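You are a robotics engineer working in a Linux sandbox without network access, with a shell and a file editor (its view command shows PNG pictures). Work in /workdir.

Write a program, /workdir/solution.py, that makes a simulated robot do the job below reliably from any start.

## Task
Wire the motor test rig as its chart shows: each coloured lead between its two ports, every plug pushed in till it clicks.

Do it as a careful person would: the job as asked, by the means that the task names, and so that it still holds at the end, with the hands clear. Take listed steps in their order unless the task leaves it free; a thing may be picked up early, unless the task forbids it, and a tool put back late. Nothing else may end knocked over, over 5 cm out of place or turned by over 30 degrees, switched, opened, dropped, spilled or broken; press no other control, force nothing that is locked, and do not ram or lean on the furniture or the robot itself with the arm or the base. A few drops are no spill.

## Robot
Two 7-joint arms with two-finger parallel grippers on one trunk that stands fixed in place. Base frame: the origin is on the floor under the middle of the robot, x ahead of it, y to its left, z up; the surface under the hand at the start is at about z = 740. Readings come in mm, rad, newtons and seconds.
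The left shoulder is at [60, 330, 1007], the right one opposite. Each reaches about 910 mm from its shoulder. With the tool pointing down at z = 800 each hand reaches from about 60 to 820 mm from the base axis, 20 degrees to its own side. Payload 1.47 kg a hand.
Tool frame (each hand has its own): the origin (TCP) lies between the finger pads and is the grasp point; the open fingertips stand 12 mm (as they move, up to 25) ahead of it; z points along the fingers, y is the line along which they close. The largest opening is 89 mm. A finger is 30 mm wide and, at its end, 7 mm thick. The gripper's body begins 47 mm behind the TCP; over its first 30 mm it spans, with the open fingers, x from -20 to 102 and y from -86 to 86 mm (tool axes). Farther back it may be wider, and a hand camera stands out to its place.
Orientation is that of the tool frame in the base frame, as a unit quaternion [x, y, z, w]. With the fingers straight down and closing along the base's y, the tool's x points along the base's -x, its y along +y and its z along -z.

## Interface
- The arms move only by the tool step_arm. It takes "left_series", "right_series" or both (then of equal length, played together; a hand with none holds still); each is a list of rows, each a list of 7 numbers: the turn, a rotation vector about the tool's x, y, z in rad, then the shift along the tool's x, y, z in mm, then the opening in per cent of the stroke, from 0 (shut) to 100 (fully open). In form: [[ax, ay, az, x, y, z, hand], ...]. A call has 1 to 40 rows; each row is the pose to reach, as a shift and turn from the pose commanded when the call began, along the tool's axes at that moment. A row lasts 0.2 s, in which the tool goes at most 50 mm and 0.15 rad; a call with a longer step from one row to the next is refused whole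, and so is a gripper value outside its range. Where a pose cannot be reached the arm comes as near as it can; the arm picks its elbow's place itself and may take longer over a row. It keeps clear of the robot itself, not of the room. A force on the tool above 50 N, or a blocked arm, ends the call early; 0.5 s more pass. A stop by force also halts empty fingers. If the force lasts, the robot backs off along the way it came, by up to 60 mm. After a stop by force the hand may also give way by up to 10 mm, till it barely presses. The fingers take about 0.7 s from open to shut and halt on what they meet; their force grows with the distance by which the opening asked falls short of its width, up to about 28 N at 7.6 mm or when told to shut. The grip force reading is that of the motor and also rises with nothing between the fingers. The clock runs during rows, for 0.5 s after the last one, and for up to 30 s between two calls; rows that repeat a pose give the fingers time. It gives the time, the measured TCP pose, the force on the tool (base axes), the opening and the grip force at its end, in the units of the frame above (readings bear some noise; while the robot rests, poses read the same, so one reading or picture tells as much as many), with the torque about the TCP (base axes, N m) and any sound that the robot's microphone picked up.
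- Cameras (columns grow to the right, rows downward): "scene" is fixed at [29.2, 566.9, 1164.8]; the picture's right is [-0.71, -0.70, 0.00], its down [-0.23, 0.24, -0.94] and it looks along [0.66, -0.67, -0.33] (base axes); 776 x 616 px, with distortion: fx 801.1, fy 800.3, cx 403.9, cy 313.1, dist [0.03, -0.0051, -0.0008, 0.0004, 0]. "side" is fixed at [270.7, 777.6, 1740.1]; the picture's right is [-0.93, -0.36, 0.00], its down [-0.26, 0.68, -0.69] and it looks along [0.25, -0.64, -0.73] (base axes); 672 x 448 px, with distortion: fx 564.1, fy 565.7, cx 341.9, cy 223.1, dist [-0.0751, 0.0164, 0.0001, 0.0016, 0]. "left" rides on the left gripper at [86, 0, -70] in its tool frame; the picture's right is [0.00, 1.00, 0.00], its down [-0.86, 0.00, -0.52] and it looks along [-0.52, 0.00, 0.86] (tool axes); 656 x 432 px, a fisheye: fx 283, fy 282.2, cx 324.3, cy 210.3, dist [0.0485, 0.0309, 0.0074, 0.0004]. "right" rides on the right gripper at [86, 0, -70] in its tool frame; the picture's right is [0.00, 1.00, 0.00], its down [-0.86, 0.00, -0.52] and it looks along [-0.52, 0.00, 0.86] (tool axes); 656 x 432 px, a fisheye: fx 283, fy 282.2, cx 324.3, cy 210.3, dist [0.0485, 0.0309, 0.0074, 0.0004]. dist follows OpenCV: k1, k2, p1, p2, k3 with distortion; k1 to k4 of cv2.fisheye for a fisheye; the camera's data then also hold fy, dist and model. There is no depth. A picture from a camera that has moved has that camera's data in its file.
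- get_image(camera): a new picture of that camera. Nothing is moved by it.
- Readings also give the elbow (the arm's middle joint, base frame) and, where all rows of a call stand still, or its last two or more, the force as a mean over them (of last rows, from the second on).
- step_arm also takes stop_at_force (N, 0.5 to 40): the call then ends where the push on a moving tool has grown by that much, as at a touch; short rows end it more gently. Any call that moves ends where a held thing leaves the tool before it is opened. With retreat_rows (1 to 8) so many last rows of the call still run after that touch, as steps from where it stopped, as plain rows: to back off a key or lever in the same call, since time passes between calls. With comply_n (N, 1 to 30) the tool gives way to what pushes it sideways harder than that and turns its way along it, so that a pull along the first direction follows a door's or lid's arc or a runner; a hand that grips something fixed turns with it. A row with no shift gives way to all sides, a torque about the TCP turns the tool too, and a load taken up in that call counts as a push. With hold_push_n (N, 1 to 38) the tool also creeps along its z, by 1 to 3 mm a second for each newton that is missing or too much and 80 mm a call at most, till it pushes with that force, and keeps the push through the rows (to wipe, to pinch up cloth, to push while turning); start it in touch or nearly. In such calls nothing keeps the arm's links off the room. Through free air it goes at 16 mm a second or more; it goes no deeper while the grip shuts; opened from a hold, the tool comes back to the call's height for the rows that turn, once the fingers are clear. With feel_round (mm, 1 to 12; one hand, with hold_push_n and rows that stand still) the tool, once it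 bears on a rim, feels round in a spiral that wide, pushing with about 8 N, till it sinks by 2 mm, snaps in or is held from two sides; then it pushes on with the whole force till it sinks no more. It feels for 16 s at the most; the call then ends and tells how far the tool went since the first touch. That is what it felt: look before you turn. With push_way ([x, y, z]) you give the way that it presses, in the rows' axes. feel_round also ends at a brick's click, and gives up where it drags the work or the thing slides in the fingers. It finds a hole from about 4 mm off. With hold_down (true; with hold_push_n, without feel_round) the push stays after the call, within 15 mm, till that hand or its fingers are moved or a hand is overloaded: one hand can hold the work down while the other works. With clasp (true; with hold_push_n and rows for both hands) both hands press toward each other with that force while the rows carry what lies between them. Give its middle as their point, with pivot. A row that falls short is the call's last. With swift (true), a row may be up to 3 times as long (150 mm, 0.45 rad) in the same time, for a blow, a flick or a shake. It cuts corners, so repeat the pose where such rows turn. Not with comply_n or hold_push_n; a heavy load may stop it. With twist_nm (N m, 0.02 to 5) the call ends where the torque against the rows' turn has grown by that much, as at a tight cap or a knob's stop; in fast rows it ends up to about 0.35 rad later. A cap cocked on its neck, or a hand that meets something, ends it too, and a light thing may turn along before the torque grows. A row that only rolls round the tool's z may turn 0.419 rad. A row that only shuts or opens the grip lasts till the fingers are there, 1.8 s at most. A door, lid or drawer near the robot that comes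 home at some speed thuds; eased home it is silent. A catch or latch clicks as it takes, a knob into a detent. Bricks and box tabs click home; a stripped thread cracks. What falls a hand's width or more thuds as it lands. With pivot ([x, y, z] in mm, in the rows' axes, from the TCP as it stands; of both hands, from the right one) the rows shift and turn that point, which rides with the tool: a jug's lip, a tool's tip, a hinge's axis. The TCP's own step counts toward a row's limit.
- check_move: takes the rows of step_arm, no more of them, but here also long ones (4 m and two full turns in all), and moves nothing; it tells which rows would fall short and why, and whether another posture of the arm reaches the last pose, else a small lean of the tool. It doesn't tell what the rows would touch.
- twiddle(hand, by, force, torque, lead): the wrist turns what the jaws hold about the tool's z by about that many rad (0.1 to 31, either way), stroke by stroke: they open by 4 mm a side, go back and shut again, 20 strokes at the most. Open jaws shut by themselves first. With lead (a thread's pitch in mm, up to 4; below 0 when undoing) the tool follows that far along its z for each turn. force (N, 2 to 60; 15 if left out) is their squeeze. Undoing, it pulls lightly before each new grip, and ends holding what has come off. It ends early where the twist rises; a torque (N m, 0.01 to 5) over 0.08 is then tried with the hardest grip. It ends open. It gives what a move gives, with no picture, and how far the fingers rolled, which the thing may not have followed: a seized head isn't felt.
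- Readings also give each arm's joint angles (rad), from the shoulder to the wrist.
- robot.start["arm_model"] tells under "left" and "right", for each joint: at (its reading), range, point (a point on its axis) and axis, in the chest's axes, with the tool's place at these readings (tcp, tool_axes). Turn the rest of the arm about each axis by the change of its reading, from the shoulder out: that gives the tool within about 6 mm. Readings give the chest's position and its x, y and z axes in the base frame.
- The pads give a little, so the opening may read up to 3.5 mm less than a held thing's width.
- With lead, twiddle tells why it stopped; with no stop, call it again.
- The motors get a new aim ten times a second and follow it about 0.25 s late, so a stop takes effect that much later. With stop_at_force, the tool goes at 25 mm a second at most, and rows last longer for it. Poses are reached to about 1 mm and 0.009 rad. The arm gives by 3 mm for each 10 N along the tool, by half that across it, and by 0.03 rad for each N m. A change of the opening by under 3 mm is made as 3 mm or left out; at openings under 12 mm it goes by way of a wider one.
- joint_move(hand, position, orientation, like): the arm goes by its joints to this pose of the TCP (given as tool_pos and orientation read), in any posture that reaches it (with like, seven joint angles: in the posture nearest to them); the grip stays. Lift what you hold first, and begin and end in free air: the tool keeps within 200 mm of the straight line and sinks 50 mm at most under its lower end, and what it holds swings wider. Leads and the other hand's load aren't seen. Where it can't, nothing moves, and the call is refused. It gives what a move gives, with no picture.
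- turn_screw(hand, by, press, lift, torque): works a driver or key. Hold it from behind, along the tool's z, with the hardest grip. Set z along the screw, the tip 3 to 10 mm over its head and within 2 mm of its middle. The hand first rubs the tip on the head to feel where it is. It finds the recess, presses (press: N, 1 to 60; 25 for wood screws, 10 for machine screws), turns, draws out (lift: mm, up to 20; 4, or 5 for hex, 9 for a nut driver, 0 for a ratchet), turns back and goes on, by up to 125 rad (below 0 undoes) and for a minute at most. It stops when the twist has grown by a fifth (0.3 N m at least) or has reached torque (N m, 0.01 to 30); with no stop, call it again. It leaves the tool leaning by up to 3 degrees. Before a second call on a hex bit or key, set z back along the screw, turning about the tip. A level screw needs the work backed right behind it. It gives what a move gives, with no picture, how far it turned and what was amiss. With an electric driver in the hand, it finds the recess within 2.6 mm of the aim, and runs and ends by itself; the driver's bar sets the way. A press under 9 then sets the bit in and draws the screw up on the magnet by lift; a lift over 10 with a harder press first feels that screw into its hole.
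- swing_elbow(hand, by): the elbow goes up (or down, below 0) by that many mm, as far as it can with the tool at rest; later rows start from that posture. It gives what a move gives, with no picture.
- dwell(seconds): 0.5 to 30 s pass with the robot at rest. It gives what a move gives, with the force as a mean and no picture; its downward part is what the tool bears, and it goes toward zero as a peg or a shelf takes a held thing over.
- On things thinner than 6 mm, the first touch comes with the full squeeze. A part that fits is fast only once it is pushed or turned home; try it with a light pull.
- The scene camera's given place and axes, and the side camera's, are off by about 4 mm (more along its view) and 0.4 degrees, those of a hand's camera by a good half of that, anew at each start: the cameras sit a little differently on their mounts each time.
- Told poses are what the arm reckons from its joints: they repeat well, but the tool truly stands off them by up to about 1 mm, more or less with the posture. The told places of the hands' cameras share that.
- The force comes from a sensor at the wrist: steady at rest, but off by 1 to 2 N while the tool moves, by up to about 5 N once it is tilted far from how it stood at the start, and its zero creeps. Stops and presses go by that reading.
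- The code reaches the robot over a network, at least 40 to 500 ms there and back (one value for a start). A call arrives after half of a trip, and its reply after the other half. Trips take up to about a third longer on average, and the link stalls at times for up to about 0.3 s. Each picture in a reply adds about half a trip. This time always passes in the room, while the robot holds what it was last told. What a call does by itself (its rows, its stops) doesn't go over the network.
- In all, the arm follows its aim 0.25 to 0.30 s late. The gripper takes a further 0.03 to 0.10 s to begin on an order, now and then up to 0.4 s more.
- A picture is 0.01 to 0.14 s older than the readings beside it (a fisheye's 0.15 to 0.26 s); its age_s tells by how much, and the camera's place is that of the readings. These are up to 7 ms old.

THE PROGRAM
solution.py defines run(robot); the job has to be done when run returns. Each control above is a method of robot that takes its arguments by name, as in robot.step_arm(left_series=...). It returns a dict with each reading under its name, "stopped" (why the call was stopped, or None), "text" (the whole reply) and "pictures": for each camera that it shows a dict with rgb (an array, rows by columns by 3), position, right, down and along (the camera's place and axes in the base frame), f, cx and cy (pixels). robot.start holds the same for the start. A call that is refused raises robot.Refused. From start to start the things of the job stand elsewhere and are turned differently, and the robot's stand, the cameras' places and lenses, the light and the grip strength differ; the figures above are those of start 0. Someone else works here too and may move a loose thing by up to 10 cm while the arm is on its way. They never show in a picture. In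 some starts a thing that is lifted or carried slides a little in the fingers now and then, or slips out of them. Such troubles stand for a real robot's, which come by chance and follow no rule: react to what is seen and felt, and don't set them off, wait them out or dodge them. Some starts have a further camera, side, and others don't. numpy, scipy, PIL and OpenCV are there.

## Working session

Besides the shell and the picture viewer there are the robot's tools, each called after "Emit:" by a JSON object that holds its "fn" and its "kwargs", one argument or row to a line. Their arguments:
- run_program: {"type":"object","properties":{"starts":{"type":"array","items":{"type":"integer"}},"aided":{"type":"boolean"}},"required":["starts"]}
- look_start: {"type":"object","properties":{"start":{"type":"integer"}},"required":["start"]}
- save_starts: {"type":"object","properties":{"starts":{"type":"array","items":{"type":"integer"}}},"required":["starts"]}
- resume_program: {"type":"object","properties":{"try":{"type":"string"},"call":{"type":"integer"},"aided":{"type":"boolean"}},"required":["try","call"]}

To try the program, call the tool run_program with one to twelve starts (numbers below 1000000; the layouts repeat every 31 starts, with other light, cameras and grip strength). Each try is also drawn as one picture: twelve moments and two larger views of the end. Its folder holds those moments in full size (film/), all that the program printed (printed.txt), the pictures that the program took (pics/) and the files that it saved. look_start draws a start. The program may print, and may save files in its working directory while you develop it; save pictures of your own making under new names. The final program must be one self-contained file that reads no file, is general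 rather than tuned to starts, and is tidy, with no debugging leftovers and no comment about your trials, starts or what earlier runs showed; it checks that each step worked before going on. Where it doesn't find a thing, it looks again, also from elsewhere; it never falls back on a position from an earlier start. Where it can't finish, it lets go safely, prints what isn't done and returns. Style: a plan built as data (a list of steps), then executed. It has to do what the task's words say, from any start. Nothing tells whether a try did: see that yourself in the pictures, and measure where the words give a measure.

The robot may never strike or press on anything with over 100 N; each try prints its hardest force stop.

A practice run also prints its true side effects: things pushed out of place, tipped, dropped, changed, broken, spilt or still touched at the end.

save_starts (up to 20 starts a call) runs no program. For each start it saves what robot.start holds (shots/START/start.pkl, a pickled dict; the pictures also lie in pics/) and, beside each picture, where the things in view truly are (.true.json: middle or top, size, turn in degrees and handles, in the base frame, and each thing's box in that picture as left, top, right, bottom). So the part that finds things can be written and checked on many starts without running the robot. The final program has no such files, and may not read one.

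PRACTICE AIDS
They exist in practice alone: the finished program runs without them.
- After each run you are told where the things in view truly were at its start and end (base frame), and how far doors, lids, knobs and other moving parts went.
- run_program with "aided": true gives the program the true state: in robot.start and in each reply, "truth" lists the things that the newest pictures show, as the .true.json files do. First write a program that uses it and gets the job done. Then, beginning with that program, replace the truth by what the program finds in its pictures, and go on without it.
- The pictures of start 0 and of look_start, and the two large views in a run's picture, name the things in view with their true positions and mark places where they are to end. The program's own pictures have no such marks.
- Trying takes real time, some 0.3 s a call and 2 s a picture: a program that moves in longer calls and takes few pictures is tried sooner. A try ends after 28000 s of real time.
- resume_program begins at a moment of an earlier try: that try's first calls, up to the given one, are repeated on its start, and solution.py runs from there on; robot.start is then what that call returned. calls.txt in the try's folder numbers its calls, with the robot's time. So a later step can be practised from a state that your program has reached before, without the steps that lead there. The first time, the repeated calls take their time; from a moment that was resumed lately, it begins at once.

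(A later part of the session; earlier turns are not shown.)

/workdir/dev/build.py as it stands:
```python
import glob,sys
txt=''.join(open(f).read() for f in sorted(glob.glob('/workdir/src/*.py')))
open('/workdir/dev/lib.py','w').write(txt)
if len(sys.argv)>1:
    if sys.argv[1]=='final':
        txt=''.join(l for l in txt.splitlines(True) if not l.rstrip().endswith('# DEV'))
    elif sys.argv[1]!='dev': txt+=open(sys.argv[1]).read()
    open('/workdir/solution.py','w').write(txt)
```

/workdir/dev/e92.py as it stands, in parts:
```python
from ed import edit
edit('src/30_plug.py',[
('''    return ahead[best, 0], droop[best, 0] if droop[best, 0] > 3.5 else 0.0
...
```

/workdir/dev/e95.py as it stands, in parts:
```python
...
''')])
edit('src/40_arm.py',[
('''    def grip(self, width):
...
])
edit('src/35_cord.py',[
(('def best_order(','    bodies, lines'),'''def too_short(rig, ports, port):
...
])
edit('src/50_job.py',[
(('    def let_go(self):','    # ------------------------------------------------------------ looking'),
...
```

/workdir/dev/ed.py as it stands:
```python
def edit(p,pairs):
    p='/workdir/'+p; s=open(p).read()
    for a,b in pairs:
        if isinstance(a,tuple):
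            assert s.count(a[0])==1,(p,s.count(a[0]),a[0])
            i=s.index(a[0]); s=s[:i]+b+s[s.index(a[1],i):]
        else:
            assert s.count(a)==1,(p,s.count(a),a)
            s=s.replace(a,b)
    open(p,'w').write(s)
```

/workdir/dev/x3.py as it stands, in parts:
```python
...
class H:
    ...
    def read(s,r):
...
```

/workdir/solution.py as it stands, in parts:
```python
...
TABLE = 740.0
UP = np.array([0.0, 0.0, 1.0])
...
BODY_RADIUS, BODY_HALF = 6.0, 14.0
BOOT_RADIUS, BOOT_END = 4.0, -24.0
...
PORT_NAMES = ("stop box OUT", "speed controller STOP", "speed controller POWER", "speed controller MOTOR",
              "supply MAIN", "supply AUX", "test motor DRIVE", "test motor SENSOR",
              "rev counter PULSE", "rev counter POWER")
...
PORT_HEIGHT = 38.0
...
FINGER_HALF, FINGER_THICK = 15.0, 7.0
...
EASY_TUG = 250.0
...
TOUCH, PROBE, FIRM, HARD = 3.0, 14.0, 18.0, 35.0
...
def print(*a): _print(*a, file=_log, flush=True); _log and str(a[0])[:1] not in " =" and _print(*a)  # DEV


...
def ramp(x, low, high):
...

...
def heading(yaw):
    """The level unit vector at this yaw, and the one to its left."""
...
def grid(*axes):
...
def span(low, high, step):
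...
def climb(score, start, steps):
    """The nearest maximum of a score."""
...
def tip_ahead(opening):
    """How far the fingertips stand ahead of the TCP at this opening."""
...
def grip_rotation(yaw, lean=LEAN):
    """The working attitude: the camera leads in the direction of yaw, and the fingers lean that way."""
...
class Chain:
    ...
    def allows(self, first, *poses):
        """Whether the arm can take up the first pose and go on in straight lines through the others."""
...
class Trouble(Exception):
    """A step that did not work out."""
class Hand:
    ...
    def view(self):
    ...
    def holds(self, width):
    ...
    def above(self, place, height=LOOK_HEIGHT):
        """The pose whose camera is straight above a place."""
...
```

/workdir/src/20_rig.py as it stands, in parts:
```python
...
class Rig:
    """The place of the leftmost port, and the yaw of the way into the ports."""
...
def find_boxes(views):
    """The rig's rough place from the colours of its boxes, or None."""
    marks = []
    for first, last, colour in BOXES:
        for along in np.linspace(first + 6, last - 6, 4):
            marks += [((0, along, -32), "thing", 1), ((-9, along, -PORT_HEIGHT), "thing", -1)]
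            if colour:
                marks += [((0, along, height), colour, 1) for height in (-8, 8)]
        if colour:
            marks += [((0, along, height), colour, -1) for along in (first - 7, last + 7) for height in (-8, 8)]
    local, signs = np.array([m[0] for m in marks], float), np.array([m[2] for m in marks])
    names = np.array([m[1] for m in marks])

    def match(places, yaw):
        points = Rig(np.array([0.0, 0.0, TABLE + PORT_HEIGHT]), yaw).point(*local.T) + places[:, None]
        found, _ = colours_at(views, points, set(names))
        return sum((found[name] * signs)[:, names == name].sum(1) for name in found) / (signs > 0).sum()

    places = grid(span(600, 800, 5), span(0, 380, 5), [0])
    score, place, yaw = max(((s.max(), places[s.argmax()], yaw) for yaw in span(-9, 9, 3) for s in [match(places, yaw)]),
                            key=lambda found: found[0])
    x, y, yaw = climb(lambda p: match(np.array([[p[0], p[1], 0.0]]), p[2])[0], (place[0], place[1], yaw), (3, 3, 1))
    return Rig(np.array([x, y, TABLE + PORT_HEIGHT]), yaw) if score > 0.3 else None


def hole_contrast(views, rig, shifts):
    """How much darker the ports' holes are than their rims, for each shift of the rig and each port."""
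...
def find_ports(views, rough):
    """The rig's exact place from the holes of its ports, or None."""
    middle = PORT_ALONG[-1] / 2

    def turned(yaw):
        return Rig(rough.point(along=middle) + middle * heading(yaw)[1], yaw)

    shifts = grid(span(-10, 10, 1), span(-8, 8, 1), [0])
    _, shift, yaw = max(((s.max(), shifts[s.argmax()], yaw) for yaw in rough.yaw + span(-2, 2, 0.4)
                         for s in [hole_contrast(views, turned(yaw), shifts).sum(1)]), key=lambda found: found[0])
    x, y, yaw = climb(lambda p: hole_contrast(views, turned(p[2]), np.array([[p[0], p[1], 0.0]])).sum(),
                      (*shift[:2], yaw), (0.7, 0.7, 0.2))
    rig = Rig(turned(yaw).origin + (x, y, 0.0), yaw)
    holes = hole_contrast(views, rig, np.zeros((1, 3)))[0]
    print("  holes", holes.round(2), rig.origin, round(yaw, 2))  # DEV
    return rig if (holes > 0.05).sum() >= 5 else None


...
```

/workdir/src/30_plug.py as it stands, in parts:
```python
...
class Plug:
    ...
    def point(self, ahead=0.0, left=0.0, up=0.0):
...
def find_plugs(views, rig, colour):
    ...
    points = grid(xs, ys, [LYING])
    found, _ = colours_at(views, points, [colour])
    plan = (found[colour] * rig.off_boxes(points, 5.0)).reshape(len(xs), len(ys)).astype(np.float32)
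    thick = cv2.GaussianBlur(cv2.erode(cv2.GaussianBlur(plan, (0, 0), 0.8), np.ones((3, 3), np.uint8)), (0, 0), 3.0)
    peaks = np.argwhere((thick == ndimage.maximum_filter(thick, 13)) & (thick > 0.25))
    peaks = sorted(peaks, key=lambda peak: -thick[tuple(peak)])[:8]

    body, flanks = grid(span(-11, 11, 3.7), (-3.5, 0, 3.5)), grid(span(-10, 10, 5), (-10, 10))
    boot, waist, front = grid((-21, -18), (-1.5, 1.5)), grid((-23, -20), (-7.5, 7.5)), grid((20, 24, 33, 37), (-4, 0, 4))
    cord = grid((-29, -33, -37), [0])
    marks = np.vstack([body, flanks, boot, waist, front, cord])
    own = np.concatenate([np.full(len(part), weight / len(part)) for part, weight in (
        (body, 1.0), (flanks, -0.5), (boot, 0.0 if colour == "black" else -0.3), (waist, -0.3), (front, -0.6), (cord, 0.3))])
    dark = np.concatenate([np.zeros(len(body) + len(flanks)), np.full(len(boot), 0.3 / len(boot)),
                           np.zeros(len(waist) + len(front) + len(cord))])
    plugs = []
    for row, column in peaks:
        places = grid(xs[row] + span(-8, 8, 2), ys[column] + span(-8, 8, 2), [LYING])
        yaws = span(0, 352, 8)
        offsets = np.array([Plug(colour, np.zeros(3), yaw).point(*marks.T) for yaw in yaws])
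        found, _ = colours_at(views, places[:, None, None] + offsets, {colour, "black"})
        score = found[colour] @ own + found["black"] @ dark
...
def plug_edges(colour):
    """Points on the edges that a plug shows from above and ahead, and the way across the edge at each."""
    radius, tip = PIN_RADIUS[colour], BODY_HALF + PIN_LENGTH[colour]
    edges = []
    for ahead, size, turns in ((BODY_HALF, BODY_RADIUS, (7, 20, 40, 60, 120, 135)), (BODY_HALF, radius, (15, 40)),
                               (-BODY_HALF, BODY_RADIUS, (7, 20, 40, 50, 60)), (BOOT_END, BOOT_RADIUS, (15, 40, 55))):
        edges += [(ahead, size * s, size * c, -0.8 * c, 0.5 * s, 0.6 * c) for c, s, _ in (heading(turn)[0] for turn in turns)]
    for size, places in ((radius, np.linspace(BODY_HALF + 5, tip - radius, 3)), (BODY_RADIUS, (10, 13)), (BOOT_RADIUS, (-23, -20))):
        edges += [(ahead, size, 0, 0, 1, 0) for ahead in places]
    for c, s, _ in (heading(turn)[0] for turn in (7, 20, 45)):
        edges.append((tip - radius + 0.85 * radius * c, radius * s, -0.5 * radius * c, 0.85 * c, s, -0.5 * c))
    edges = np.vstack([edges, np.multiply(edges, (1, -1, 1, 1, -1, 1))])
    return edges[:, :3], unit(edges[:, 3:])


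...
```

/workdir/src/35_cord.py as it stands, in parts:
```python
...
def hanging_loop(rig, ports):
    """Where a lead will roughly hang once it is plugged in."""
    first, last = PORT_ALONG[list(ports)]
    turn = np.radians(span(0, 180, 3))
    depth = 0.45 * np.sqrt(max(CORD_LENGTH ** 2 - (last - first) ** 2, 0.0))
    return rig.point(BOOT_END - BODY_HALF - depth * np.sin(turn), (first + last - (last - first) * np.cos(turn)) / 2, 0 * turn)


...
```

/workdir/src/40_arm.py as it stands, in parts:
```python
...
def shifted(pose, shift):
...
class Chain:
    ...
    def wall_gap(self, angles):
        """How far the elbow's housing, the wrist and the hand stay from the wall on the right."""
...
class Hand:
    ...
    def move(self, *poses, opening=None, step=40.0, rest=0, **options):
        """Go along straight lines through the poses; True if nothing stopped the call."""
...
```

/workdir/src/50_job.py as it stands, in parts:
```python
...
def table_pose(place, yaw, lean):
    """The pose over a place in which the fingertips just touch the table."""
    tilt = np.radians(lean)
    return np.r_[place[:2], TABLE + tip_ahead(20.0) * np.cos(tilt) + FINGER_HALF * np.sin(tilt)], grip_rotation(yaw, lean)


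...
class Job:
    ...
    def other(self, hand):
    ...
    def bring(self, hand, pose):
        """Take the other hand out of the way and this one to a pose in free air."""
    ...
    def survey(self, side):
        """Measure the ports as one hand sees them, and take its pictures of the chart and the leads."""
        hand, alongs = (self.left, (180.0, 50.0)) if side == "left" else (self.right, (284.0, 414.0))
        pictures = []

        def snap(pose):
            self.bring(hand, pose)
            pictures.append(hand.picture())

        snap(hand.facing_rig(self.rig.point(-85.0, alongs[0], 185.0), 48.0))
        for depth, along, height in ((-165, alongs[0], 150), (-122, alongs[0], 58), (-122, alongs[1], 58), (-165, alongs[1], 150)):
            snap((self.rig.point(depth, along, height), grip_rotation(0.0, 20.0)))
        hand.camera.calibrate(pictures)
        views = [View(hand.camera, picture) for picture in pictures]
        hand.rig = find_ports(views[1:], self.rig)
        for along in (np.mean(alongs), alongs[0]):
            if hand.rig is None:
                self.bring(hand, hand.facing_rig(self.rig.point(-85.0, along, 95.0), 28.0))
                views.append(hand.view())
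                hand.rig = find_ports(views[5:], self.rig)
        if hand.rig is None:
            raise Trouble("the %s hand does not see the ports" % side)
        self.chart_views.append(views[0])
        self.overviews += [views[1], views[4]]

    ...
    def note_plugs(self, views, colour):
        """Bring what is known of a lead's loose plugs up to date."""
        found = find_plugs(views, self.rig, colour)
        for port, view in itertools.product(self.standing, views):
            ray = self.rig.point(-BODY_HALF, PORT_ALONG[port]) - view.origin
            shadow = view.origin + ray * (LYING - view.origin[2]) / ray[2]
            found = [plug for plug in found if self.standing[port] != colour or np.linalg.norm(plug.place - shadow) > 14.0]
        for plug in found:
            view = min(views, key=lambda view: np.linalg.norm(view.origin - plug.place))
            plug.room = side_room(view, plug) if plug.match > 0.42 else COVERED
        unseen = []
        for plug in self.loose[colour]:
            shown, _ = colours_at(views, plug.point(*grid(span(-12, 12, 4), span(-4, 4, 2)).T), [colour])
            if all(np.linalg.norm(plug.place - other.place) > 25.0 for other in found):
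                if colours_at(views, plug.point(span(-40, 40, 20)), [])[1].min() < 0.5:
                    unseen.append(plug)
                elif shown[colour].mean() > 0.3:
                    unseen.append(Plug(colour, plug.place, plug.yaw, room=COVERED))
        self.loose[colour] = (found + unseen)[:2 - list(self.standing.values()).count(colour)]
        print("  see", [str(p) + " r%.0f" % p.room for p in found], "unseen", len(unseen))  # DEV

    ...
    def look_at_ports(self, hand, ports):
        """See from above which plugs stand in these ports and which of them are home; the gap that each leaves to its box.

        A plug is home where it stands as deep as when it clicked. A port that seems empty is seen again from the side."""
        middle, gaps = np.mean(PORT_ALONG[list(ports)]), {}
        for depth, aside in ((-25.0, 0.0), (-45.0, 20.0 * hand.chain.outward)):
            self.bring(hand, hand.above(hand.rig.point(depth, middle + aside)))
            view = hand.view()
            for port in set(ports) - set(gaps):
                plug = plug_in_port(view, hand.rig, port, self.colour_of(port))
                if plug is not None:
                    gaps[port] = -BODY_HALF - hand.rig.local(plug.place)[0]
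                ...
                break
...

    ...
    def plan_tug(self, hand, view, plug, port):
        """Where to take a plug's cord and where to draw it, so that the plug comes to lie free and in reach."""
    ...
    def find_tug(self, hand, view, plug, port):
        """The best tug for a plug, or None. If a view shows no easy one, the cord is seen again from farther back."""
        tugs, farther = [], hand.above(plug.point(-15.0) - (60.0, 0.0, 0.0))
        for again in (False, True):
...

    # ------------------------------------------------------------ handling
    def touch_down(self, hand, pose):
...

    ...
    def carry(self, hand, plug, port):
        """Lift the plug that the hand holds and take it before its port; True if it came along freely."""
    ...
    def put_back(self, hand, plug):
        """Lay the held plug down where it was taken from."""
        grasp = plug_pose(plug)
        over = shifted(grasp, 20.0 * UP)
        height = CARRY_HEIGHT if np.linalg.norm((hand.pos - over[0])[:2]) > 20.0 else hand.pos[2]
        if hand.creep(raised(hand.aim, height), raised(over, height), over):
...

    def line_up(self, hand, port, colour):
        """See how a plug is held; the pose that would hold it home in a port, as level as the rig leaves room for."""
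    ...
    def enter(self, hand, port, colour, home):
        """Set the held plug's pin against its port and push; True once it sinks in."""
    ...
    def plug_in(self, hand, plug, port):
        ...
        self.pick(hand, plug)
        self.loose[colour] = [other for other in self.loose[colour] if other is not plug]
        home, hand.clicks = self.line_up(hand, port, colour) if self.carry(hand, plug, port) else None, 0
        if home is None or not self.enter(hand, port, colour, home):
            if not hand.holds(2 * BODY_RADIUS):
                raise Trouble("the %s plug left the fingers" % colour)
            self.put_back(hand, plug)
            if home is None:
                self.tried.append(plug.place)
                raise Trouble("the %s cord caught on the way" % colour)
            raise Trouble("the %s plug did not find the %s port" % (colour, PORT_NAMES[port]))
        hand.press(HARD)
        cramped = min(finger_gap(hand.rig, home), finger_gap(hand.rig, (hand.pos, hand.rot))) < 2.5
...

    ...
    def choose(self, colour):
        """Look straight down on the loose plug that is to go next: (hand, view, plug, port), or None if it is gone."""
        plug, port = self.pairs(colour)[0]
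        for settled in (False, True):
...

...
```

```bash
cd /workdir/dev; cp ../solution.py keep_035.py; cat > e96.py <<'EOF'
from ed import edit
edit('src/50_job.py', [
(('        tugs, farther = [], hand.above(', '    # ------------------------------------------------------------ handling'),
'''        def best_in(view):
            return self.plan_tug(hand, view, plug, port) or self.plan_tug(self.other(hand), view, plug, port)

        first, farther = best_in(view), hand.above(plug.point(-15.0) - (60.0, 0.0, 0.0))
        if (first and first.cost <= EASY_TUG) or not hand.chain.allows(farther):
            return first
        self.bring(hand, farther)
        return min(filter(None, (first, best_in(hand.view()))), key=lambda tug: tug.cost, default=None)

'''),
('''        self.loose[colour] = [other for other in self.loose[colour] if other is not plug]
        home, hand.clicks = self.line_up(hand, port, colour) if self.carry(hand, plug, port) else None, 0
        if home is None or not self.enter(hand, port, colour, home):
            if not hand.holds(2 * BODY_RADIUS):
                raise Trouble("the %s plug left the fingers" % colour)
            self.put_back(hand, plug)
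            if home is None:
                self.tried.append(plug.place)
                raise Trouble("the %s cord caught on the way" % colour)
            raise Trouble("the %s plug did not find the %s port" % (colour, PORT_NAMES[port]))
''',
'''        self.loose[colour] = [other for other in self.loose[colour] if other is not plug]
        if not self.carry(hand, plug, port):
            self.put_back(hand, plug)
            self.tried.append(plug.place)
            raise Trouble("the %s cord caught on the way" % colour)
        home = self.line_up(hand, port, colour)
        hand.clicks = 0
        if not self.enter(hand, port, colour, home):
            self.put_back(hand, plug)
            raise Trouble("the %s plug did not find the %s port" % (colour, PORT_NAMES[port]))
'''),
('''        """Lay the held plug down where it was taken from."""
''', '''        """Lay the held plug down where it was taken from."""
        if not hand.holds(2 * BODY_RADIUS):
            raise Trouble("the %s plug left the fingers" % plug.colour)
'''),
('''    return np.r_[place[:2], TABLE + tip_ahead(20.0) * np.cos(tilt) + FINGER_HALF * np.sin(tilt)], grip_rotation(yaw, lean)
''', '''    height = TABLE + tip_ahead(20.0) * np.cos(tilt) + FINGER_HALF * np.sin(tilt)
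    return np.r_[place[:2], height], grip_rotation(yaw, lean)
'''),
('''        for depth, along, height in ((-165, alongs[0], 150), (-122, alongs[0], 58), (-122, alongs[1], 58), (-165, alongs[1], 150)):
            snap((self.rig.point(depth, along, height), grip_rotation(0.0, 20.0)))
''', '''        for depth, end, height in ((-165, 0, 150), (-122, 0, 58), (-122, 1, 58), (-165, 1, 150)):
            snap((self.rig.point(depth, alongs[end], height), grip_rotation(0.0, 20.0)))
'''),
('''        for port, view in itertools.product(self.standing, views):
''', '''        for port, view in itertools.product(set(self.standing) & set(self.chart[colour]), views):
'''),
('''            found = [plug for plug in found if self.standing[port] != colour or np.linalg.norm(plug.place - shadow) > 14.0]
''', '''            found = [plug for plug in found if np.linalg.norm(plug.place - shadow) > 14.0]
'''),
('''        """See from above which plugs stand in these ports and which of them are home; the gap that each leaves to its box.

        A plug is home where it stands as deep as when it clicked. A port that seems empty is seen again from the side."""
''', '''        """See from above which plugs stand in these ports and are home; the view, and each plug's gap to its box.

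        A plug is home where it stands as deep as when it clicked. A port that seems empty is seen again from aside."""
'''),
('''        """Look straight down on the loose plug that is to go next: (hand, view, plug, port), or None if it is gone."""
''', '''        """Look straight down on the loose plug that is to go next: (hand, view, plug, port), or None if it's gone."""
'''),
])
edit('src/35_cord.py', [
('''    return rig.point(BOOT_END - BODY_HALF - depth * np.sin(turn), (first + last - (last - first) * np.cos(turn)) / 2, 0 * turn)
''', '''    along = (first + last - (last - first) * np.cos(turn)) / 2
    return rig.point(BOOT_END - BODY_HALF - depth * np.sin(turn), along)
'''),
])
edit('src/30_plug.py', [
('''    boot, waist, front = grid((-21, -18), (-1.5, 1.5)), grid((-23, -20), (-7.5, 7.5)), grid((20, 24, 33, 37), (-4, 0, 4))
    cord = grid((-29, -33, -37), [0])
''', '''    boot, waist = grid((-21, -18), (-1.5, 1.5)), grid((-23, -20), (-7.5, 7.5))
    front, cord = grid((20, 24, 33, 37), (-4, 0, 4)), grid((-29, -33, -37), [0])
'''),
('''    own = np.concatenate([np.full(len(part), weight / len(part)) for part, weight in (
        (body, 1.0), (flanks, -0.5), (boot, 0.0 if colour == "black" else -0.3), (waist, -0.3), (front, -0.6), (cord, 0.3))])
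''', '''    weights = ((body, 1.0), (flanks, -0.5), (boot, 0.0 if colour == "black" else -0.3), (waist, -0.3),
               (front, -0.6), (cord, 0.3))
    own = np.concatenate([np.full(len(part), weight / len(part)) for part, weight in weights])
'''),
('''        edges += [(ahead, size * s, size * c, -0.8 * c, 0.5 * s, 0.6 * c) for c, s, _ in (heading(turn)[0] for turn in turns)]
    for size, places in ((radius, np.linspace(BODY_HALF + 5, tip - radius, 3)), (BODY_RADIUS, (10, 13)), (BOOT_RADIUS, (-23, -20))):
''', '''        for c, s, _ in (heading(turn)[0] for turn in turns):
            edges.append((ahead, size * s, size * c, -0.8 * c, 0.5 * s, 0.6 * c))
    for size, places in ((radius, np.linspace(BODY_HALF + 5, tip - radius, 3)), (BODY_RADIUS, (10, 13)),
                         (BOOT_RADIUS, (-23, -20))):
'''),
])
EOF
python e96.py && python build.py final && cd .. && awk 'length>120{print FILENAME":"NR": "length": "$0}' solution.py; grep -n "DEV\|note\b\|truth\|pickle\|open(" solution.py; grep -n "print(" solution.py
```

```text
solution.py:206: 121:         bench = (self.seen[::4, ::4] > 0) & (ground[..., 0] > 250) & (ground[..., 0] < 690) & (abs(ground[..., 1]) < 450)
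solution.py:229: 121:         maps["thing"] = np.maximum.reduce([ramp(tinge, 0.12, 0.26), ramp(blueness - redness, 0.2, 0.45), *maps.values()])
solution.py:287: 121:     score, place, yaw = max(((s.max(), places[s.argmax()], yaw) for yaw in span(-9, 9, 3) for s in [match(places, yaw)]),
solution.py:636: 121:     The second is the stricter: it counts what the view does not show, and other cords that run close beside this one."""
solution.py:645: 122:     """How far the table is bare on both sides of a spot, all along the fingers; others are points to keep off as well."""
solution.py:769: 121:         return within and angles[3] > 0.7 + 2 * spare and angles[5] > 0.15 and self.wall_gap(angles) > 12.0 + 200 * spare
solution.py:1226: 122:         hand.move(*(shifted(pose, height * UP) for height in (12, 9, 6, 4, 2.5, 1.5, 0.5, -0.5, -1.5)), stop_at_force=3.0)
1337:        """Let go of a plug in its port and see that it stays there; if it has clicked, note how deep it stands."""
1444:                print("Trying again:", trouble)
1489:            print("%s: %s" % (name, trouble))
1500:        print("Not done: no lead is plugged in.")
1507:        print("Not done: the %s lead, from %s to %s." % (colour, *(PORT_NAMES[port] for port in job.chart[colour])))
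1509:        print("All five leads are plugged in as the chart shows.")
```

```bash
cd /workdir/dev; cat > e97.py <<'EOF'
from ed import edit
edit('src/10_view.py', [
('''        bench = (self.seen[::4, ::4] > 0) & (ground[..., 0] > 250) & (ground[..., 0] < 690) & (abs(ground[..., 1]) < 450)
''', '''        bench = (self.seen[::4, ::4] > 0) & (abs(ground[..., 0] - 470.0) < 220.0) & (abs(ground[..., 1]) < 450.0)
'''),
('''        maps["thing"] = np.maximum.reduce([ramp(tinge, 0.12, 0.26), ramp(blueness - redness, 0.2, 0.45), *maps.values()])
''', '''        tinted = ramp(tinge, 0.12, 0.26), ramp(blueness - redness, 0.2, 0.45)
        maps["thing"] = np.maximum.reduce([*tinted, *maps.values()])
'''),
])
edit('src/20_rig.py', [
('''    places = grid(span(600, 800, 5), span(0, 380, 5), [0])
    score, place, yaw = max(((s.max(), places[s.argmax()], yaw) for yaw in span(-9, 9, 3) for s in [match(places, yaw)]),
                            key=lambda found: found[0])
    x, y, yaw = climb(lambda p: match(np.array([[p[0], p[1], 0.0]]), p[2])[0], (place[0], place[1], yaw), (3, 3, 1))
    return Rig(np.array([x, y, TABLE + PORT_HEIGHT]), yaw) if score > 0.3 else None
''', '''    places, yaws = grid(span(600, 800, 5), span(0, 380, 5), [0]), span(-9, 9, 3)
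    scores = np.array([match(places, yaw) for yaw in yaws])
    turn, place = np.unravel_index(scores.argmax(), scores.shape)
    x, y, yaw = climb(lambda p: match(np.array([[p[0], p[1], 0.0]]), p[2])[0],
                      (*places[place, :2], yaws[turn]), (3, 3, 1))
    return Rig(np.array([x, y, TABLE + PORT_HEIGHT]), yaw) if scores.max() > 0.3 else None
'''),
('''    shifts = grid(span(-10, 10, 1), span(-8, 8, 1), [0])
    _, shift, yaw = max(((s.max(), shifts[s.argmax()], yaw) for yaw in rough.yaw + span(-2, 2, 0.4)
                         for s in [hole_contrast(views, turned(yaw), shifts).sum(1)]), key=lambda found: found[0])
    x, y, yaw = climb(lambda p: hole_contrast(views, turned(p[2]), np.array([[p[0], p[1], 0.0]])).sum(),
                      (*shift[:2], yaw), (0.7, 0.7, 0.2))
''', '''    shifts, yaws = grid(span(-10, 10, 1), span(-8, 8, 1), [0]), rough.yaw + span(-2, 2, 0.4)
    scores = np.array([hole_contrast(views, turned(yaw), shifts).sum(1) for yaw in yaws])
    turn, shift = np.unravel_index(scores.argmax(), scores.shape)
    x, y, yaw = climb(lambda p: hole_contrast(views, turned(p[2]), np.array([[p[0], p[1], 0.0]])).sum(),
                      (*shifts[shift, :2], yaws[turn]), (0.7, 0.7, 0.2))
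'''),
])
edit('src/35_cord.py', [
('The second is the stricter: it counts what the view does not show, and other cords that run close beside this one.',
 'The second is the stricter: it counts what the view does not show, and other cords close beside this one.'),
('How far the table is bare on both sides of a spot, all along the fingers; others are points to keep off as well.',
 'How far the table is bare on both sides of a spot, all along the fingers; others are more points to keep off.'),
])
edit('src/40_arm.py', [
('''        return within and angles[3] > 0.7 + 2 * spare and angles[5] > 0.15 and self.wall_gap(angles) > 12.0 + 200 * spare
''', '''        bent = angles[3] > 0.7 + 2 * spare and angles[5] > 0.15
        return within and bent and self.wall_gap(angles) > 12.0 + 200 * spare
'''),
])
edit('src/50_job.py', [
('''        hand.move(*(shifted(pose, height * UP) for height in (12, 9, 6, 4, 2.5, 1.5, 0.5, -0.5, -1.5)), stop_at_force=3.0)
''', '''        heights = 12.0, 9.0, 6.0, 4.0, 2.5, 1.5, 0.5, -0.5, -1.5
        hand.move(*(shifted(pose, height * UP) for height in heights), stop_at_force=TOUCH)
'''),
])
EOF
python e97.py && python build.py final && cd .. && awk 'length>120{print FILENAME":"NR": "length}' solution.py; cat > dev/lint.py <<'EOF'
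import ast, builtins, collections, symtable
src = open('/workdir/solution.py').read()
tree = ast.parse(src)
loads = collections.Counter()
for n in ast.walk(tree):
    if isinstance(n, ast.Name) and isinstance(n.ctx, ast.Load): loads[n.id] += 1
    if isinstance(n, ast.Attribute) and isinstance(n.ctx, ast.Load): loads[n.attr] += 1
    if isinstance(n, ast.Constant) and isinstance(n.value, str): loads[n.value] += 1
for n in ast.walk(tree):
    if isinstance(n, (ast.FunctionDef, ast.ClassDef)) and not loads[n.name] and not n.name.startswith('__'): print('unused def', n.name)
    if isinstance(n, ast.Attribute) and isinstance(n.ctx, ast.Store) and not loads[n.attr]: print('unused attr', n.attr)
    if isinstance(n, ast.FunctionDef):
        l = {m.id for m in ast.walk(n) if isinstance(m, ast.Name) and isinstance(m.ctx, ast.Load)}
        s = {m.id for m in ast.walk(n) if isinstance(m, ast.Name) and isinstance(m.ctx, ast.Store)} | {a.arg for a in n.args.args}
        if s - l - {'_', 'self'}: print('unused local', n.name, s - l - {'_', 'self'})
top = symtable.symtable(src, 's', 'exec')
defined = {s.get_name() for s in top.get_symbols() if s.is_assigned() or s.is_imported() or s.is_namespace()}
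print('unused global', [d for d in defined if not loads[d]])
def walk(t):
    for s in t.get_symbols():
        if s.is_global() and s.is_referenced() and s.get_name() not in defined and not hasattr(builtins, s.get_name()): print('undefined', s.get_name(), t.get_name())
    for c in t.get_children(): walk(c)
walk(top)
EOF
python dev/lint.py; wc -l solution.py; tail -50 solution.py
```

```text
unused def run
unused global ['run']
1513 solution.py
    def withdraw(self):
        self.let_go()
        for hand in self.hands:
            self.park(hand)

    def is_wired(self, colour):
        return all(port in self.seated for port in self.chart[colour])

    def open_leads(self):
        return [colour for colour in self.order if not self.is_wired(colour)]


# ---------------------------------------------------------------- the plan
PREPARATION = [("find_rig",), ("survey", "left"), ("survey", "right"), ("study",)]
# For each round, the tugs that a plug gets before its lead is put off for the others.
PATIENCE = (3, 6, 9, 13, 17, 21)


def wiring_plan(job, patience):
    return [("wire", colour, patience) for colour in job.open_leads()] + [("inspect",)]


def execute(job, plan, go_on=False):
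    """Carry out a list of steps; True if all of them worked."""
    worked = True
    for name, *arguments in plan:
        try:
            getattr(job, name)(*arguments)
        except (Trouble, ArithmeticError, LookupError, ValueError) as trouble:
            print("%s: %s" % (name, trouble))
            worked = False
            if not go_on:
                break
    return worked


def run(robot):
    job = Job(robot)
    if not execute(job, PREPARATION):
        execute(job, [("withdraw",)])
        print("Not done: no lead is plugged in.")
        return
    for patience in PATIENCE:
        if job.open_leads():
            execute(job, wiring_plan(job, patience), go_on=True)
    execute(job, [("withdraw",)])
    for colour in job.open_leads():
        print("Not done: the %s lead, from %s to %s." % (colour, *(PORT_NAMES[port] for port in job.chart[colour])))
    if not job.open_leads():
        print("All five leads are plugged in as the chart shows.")
```

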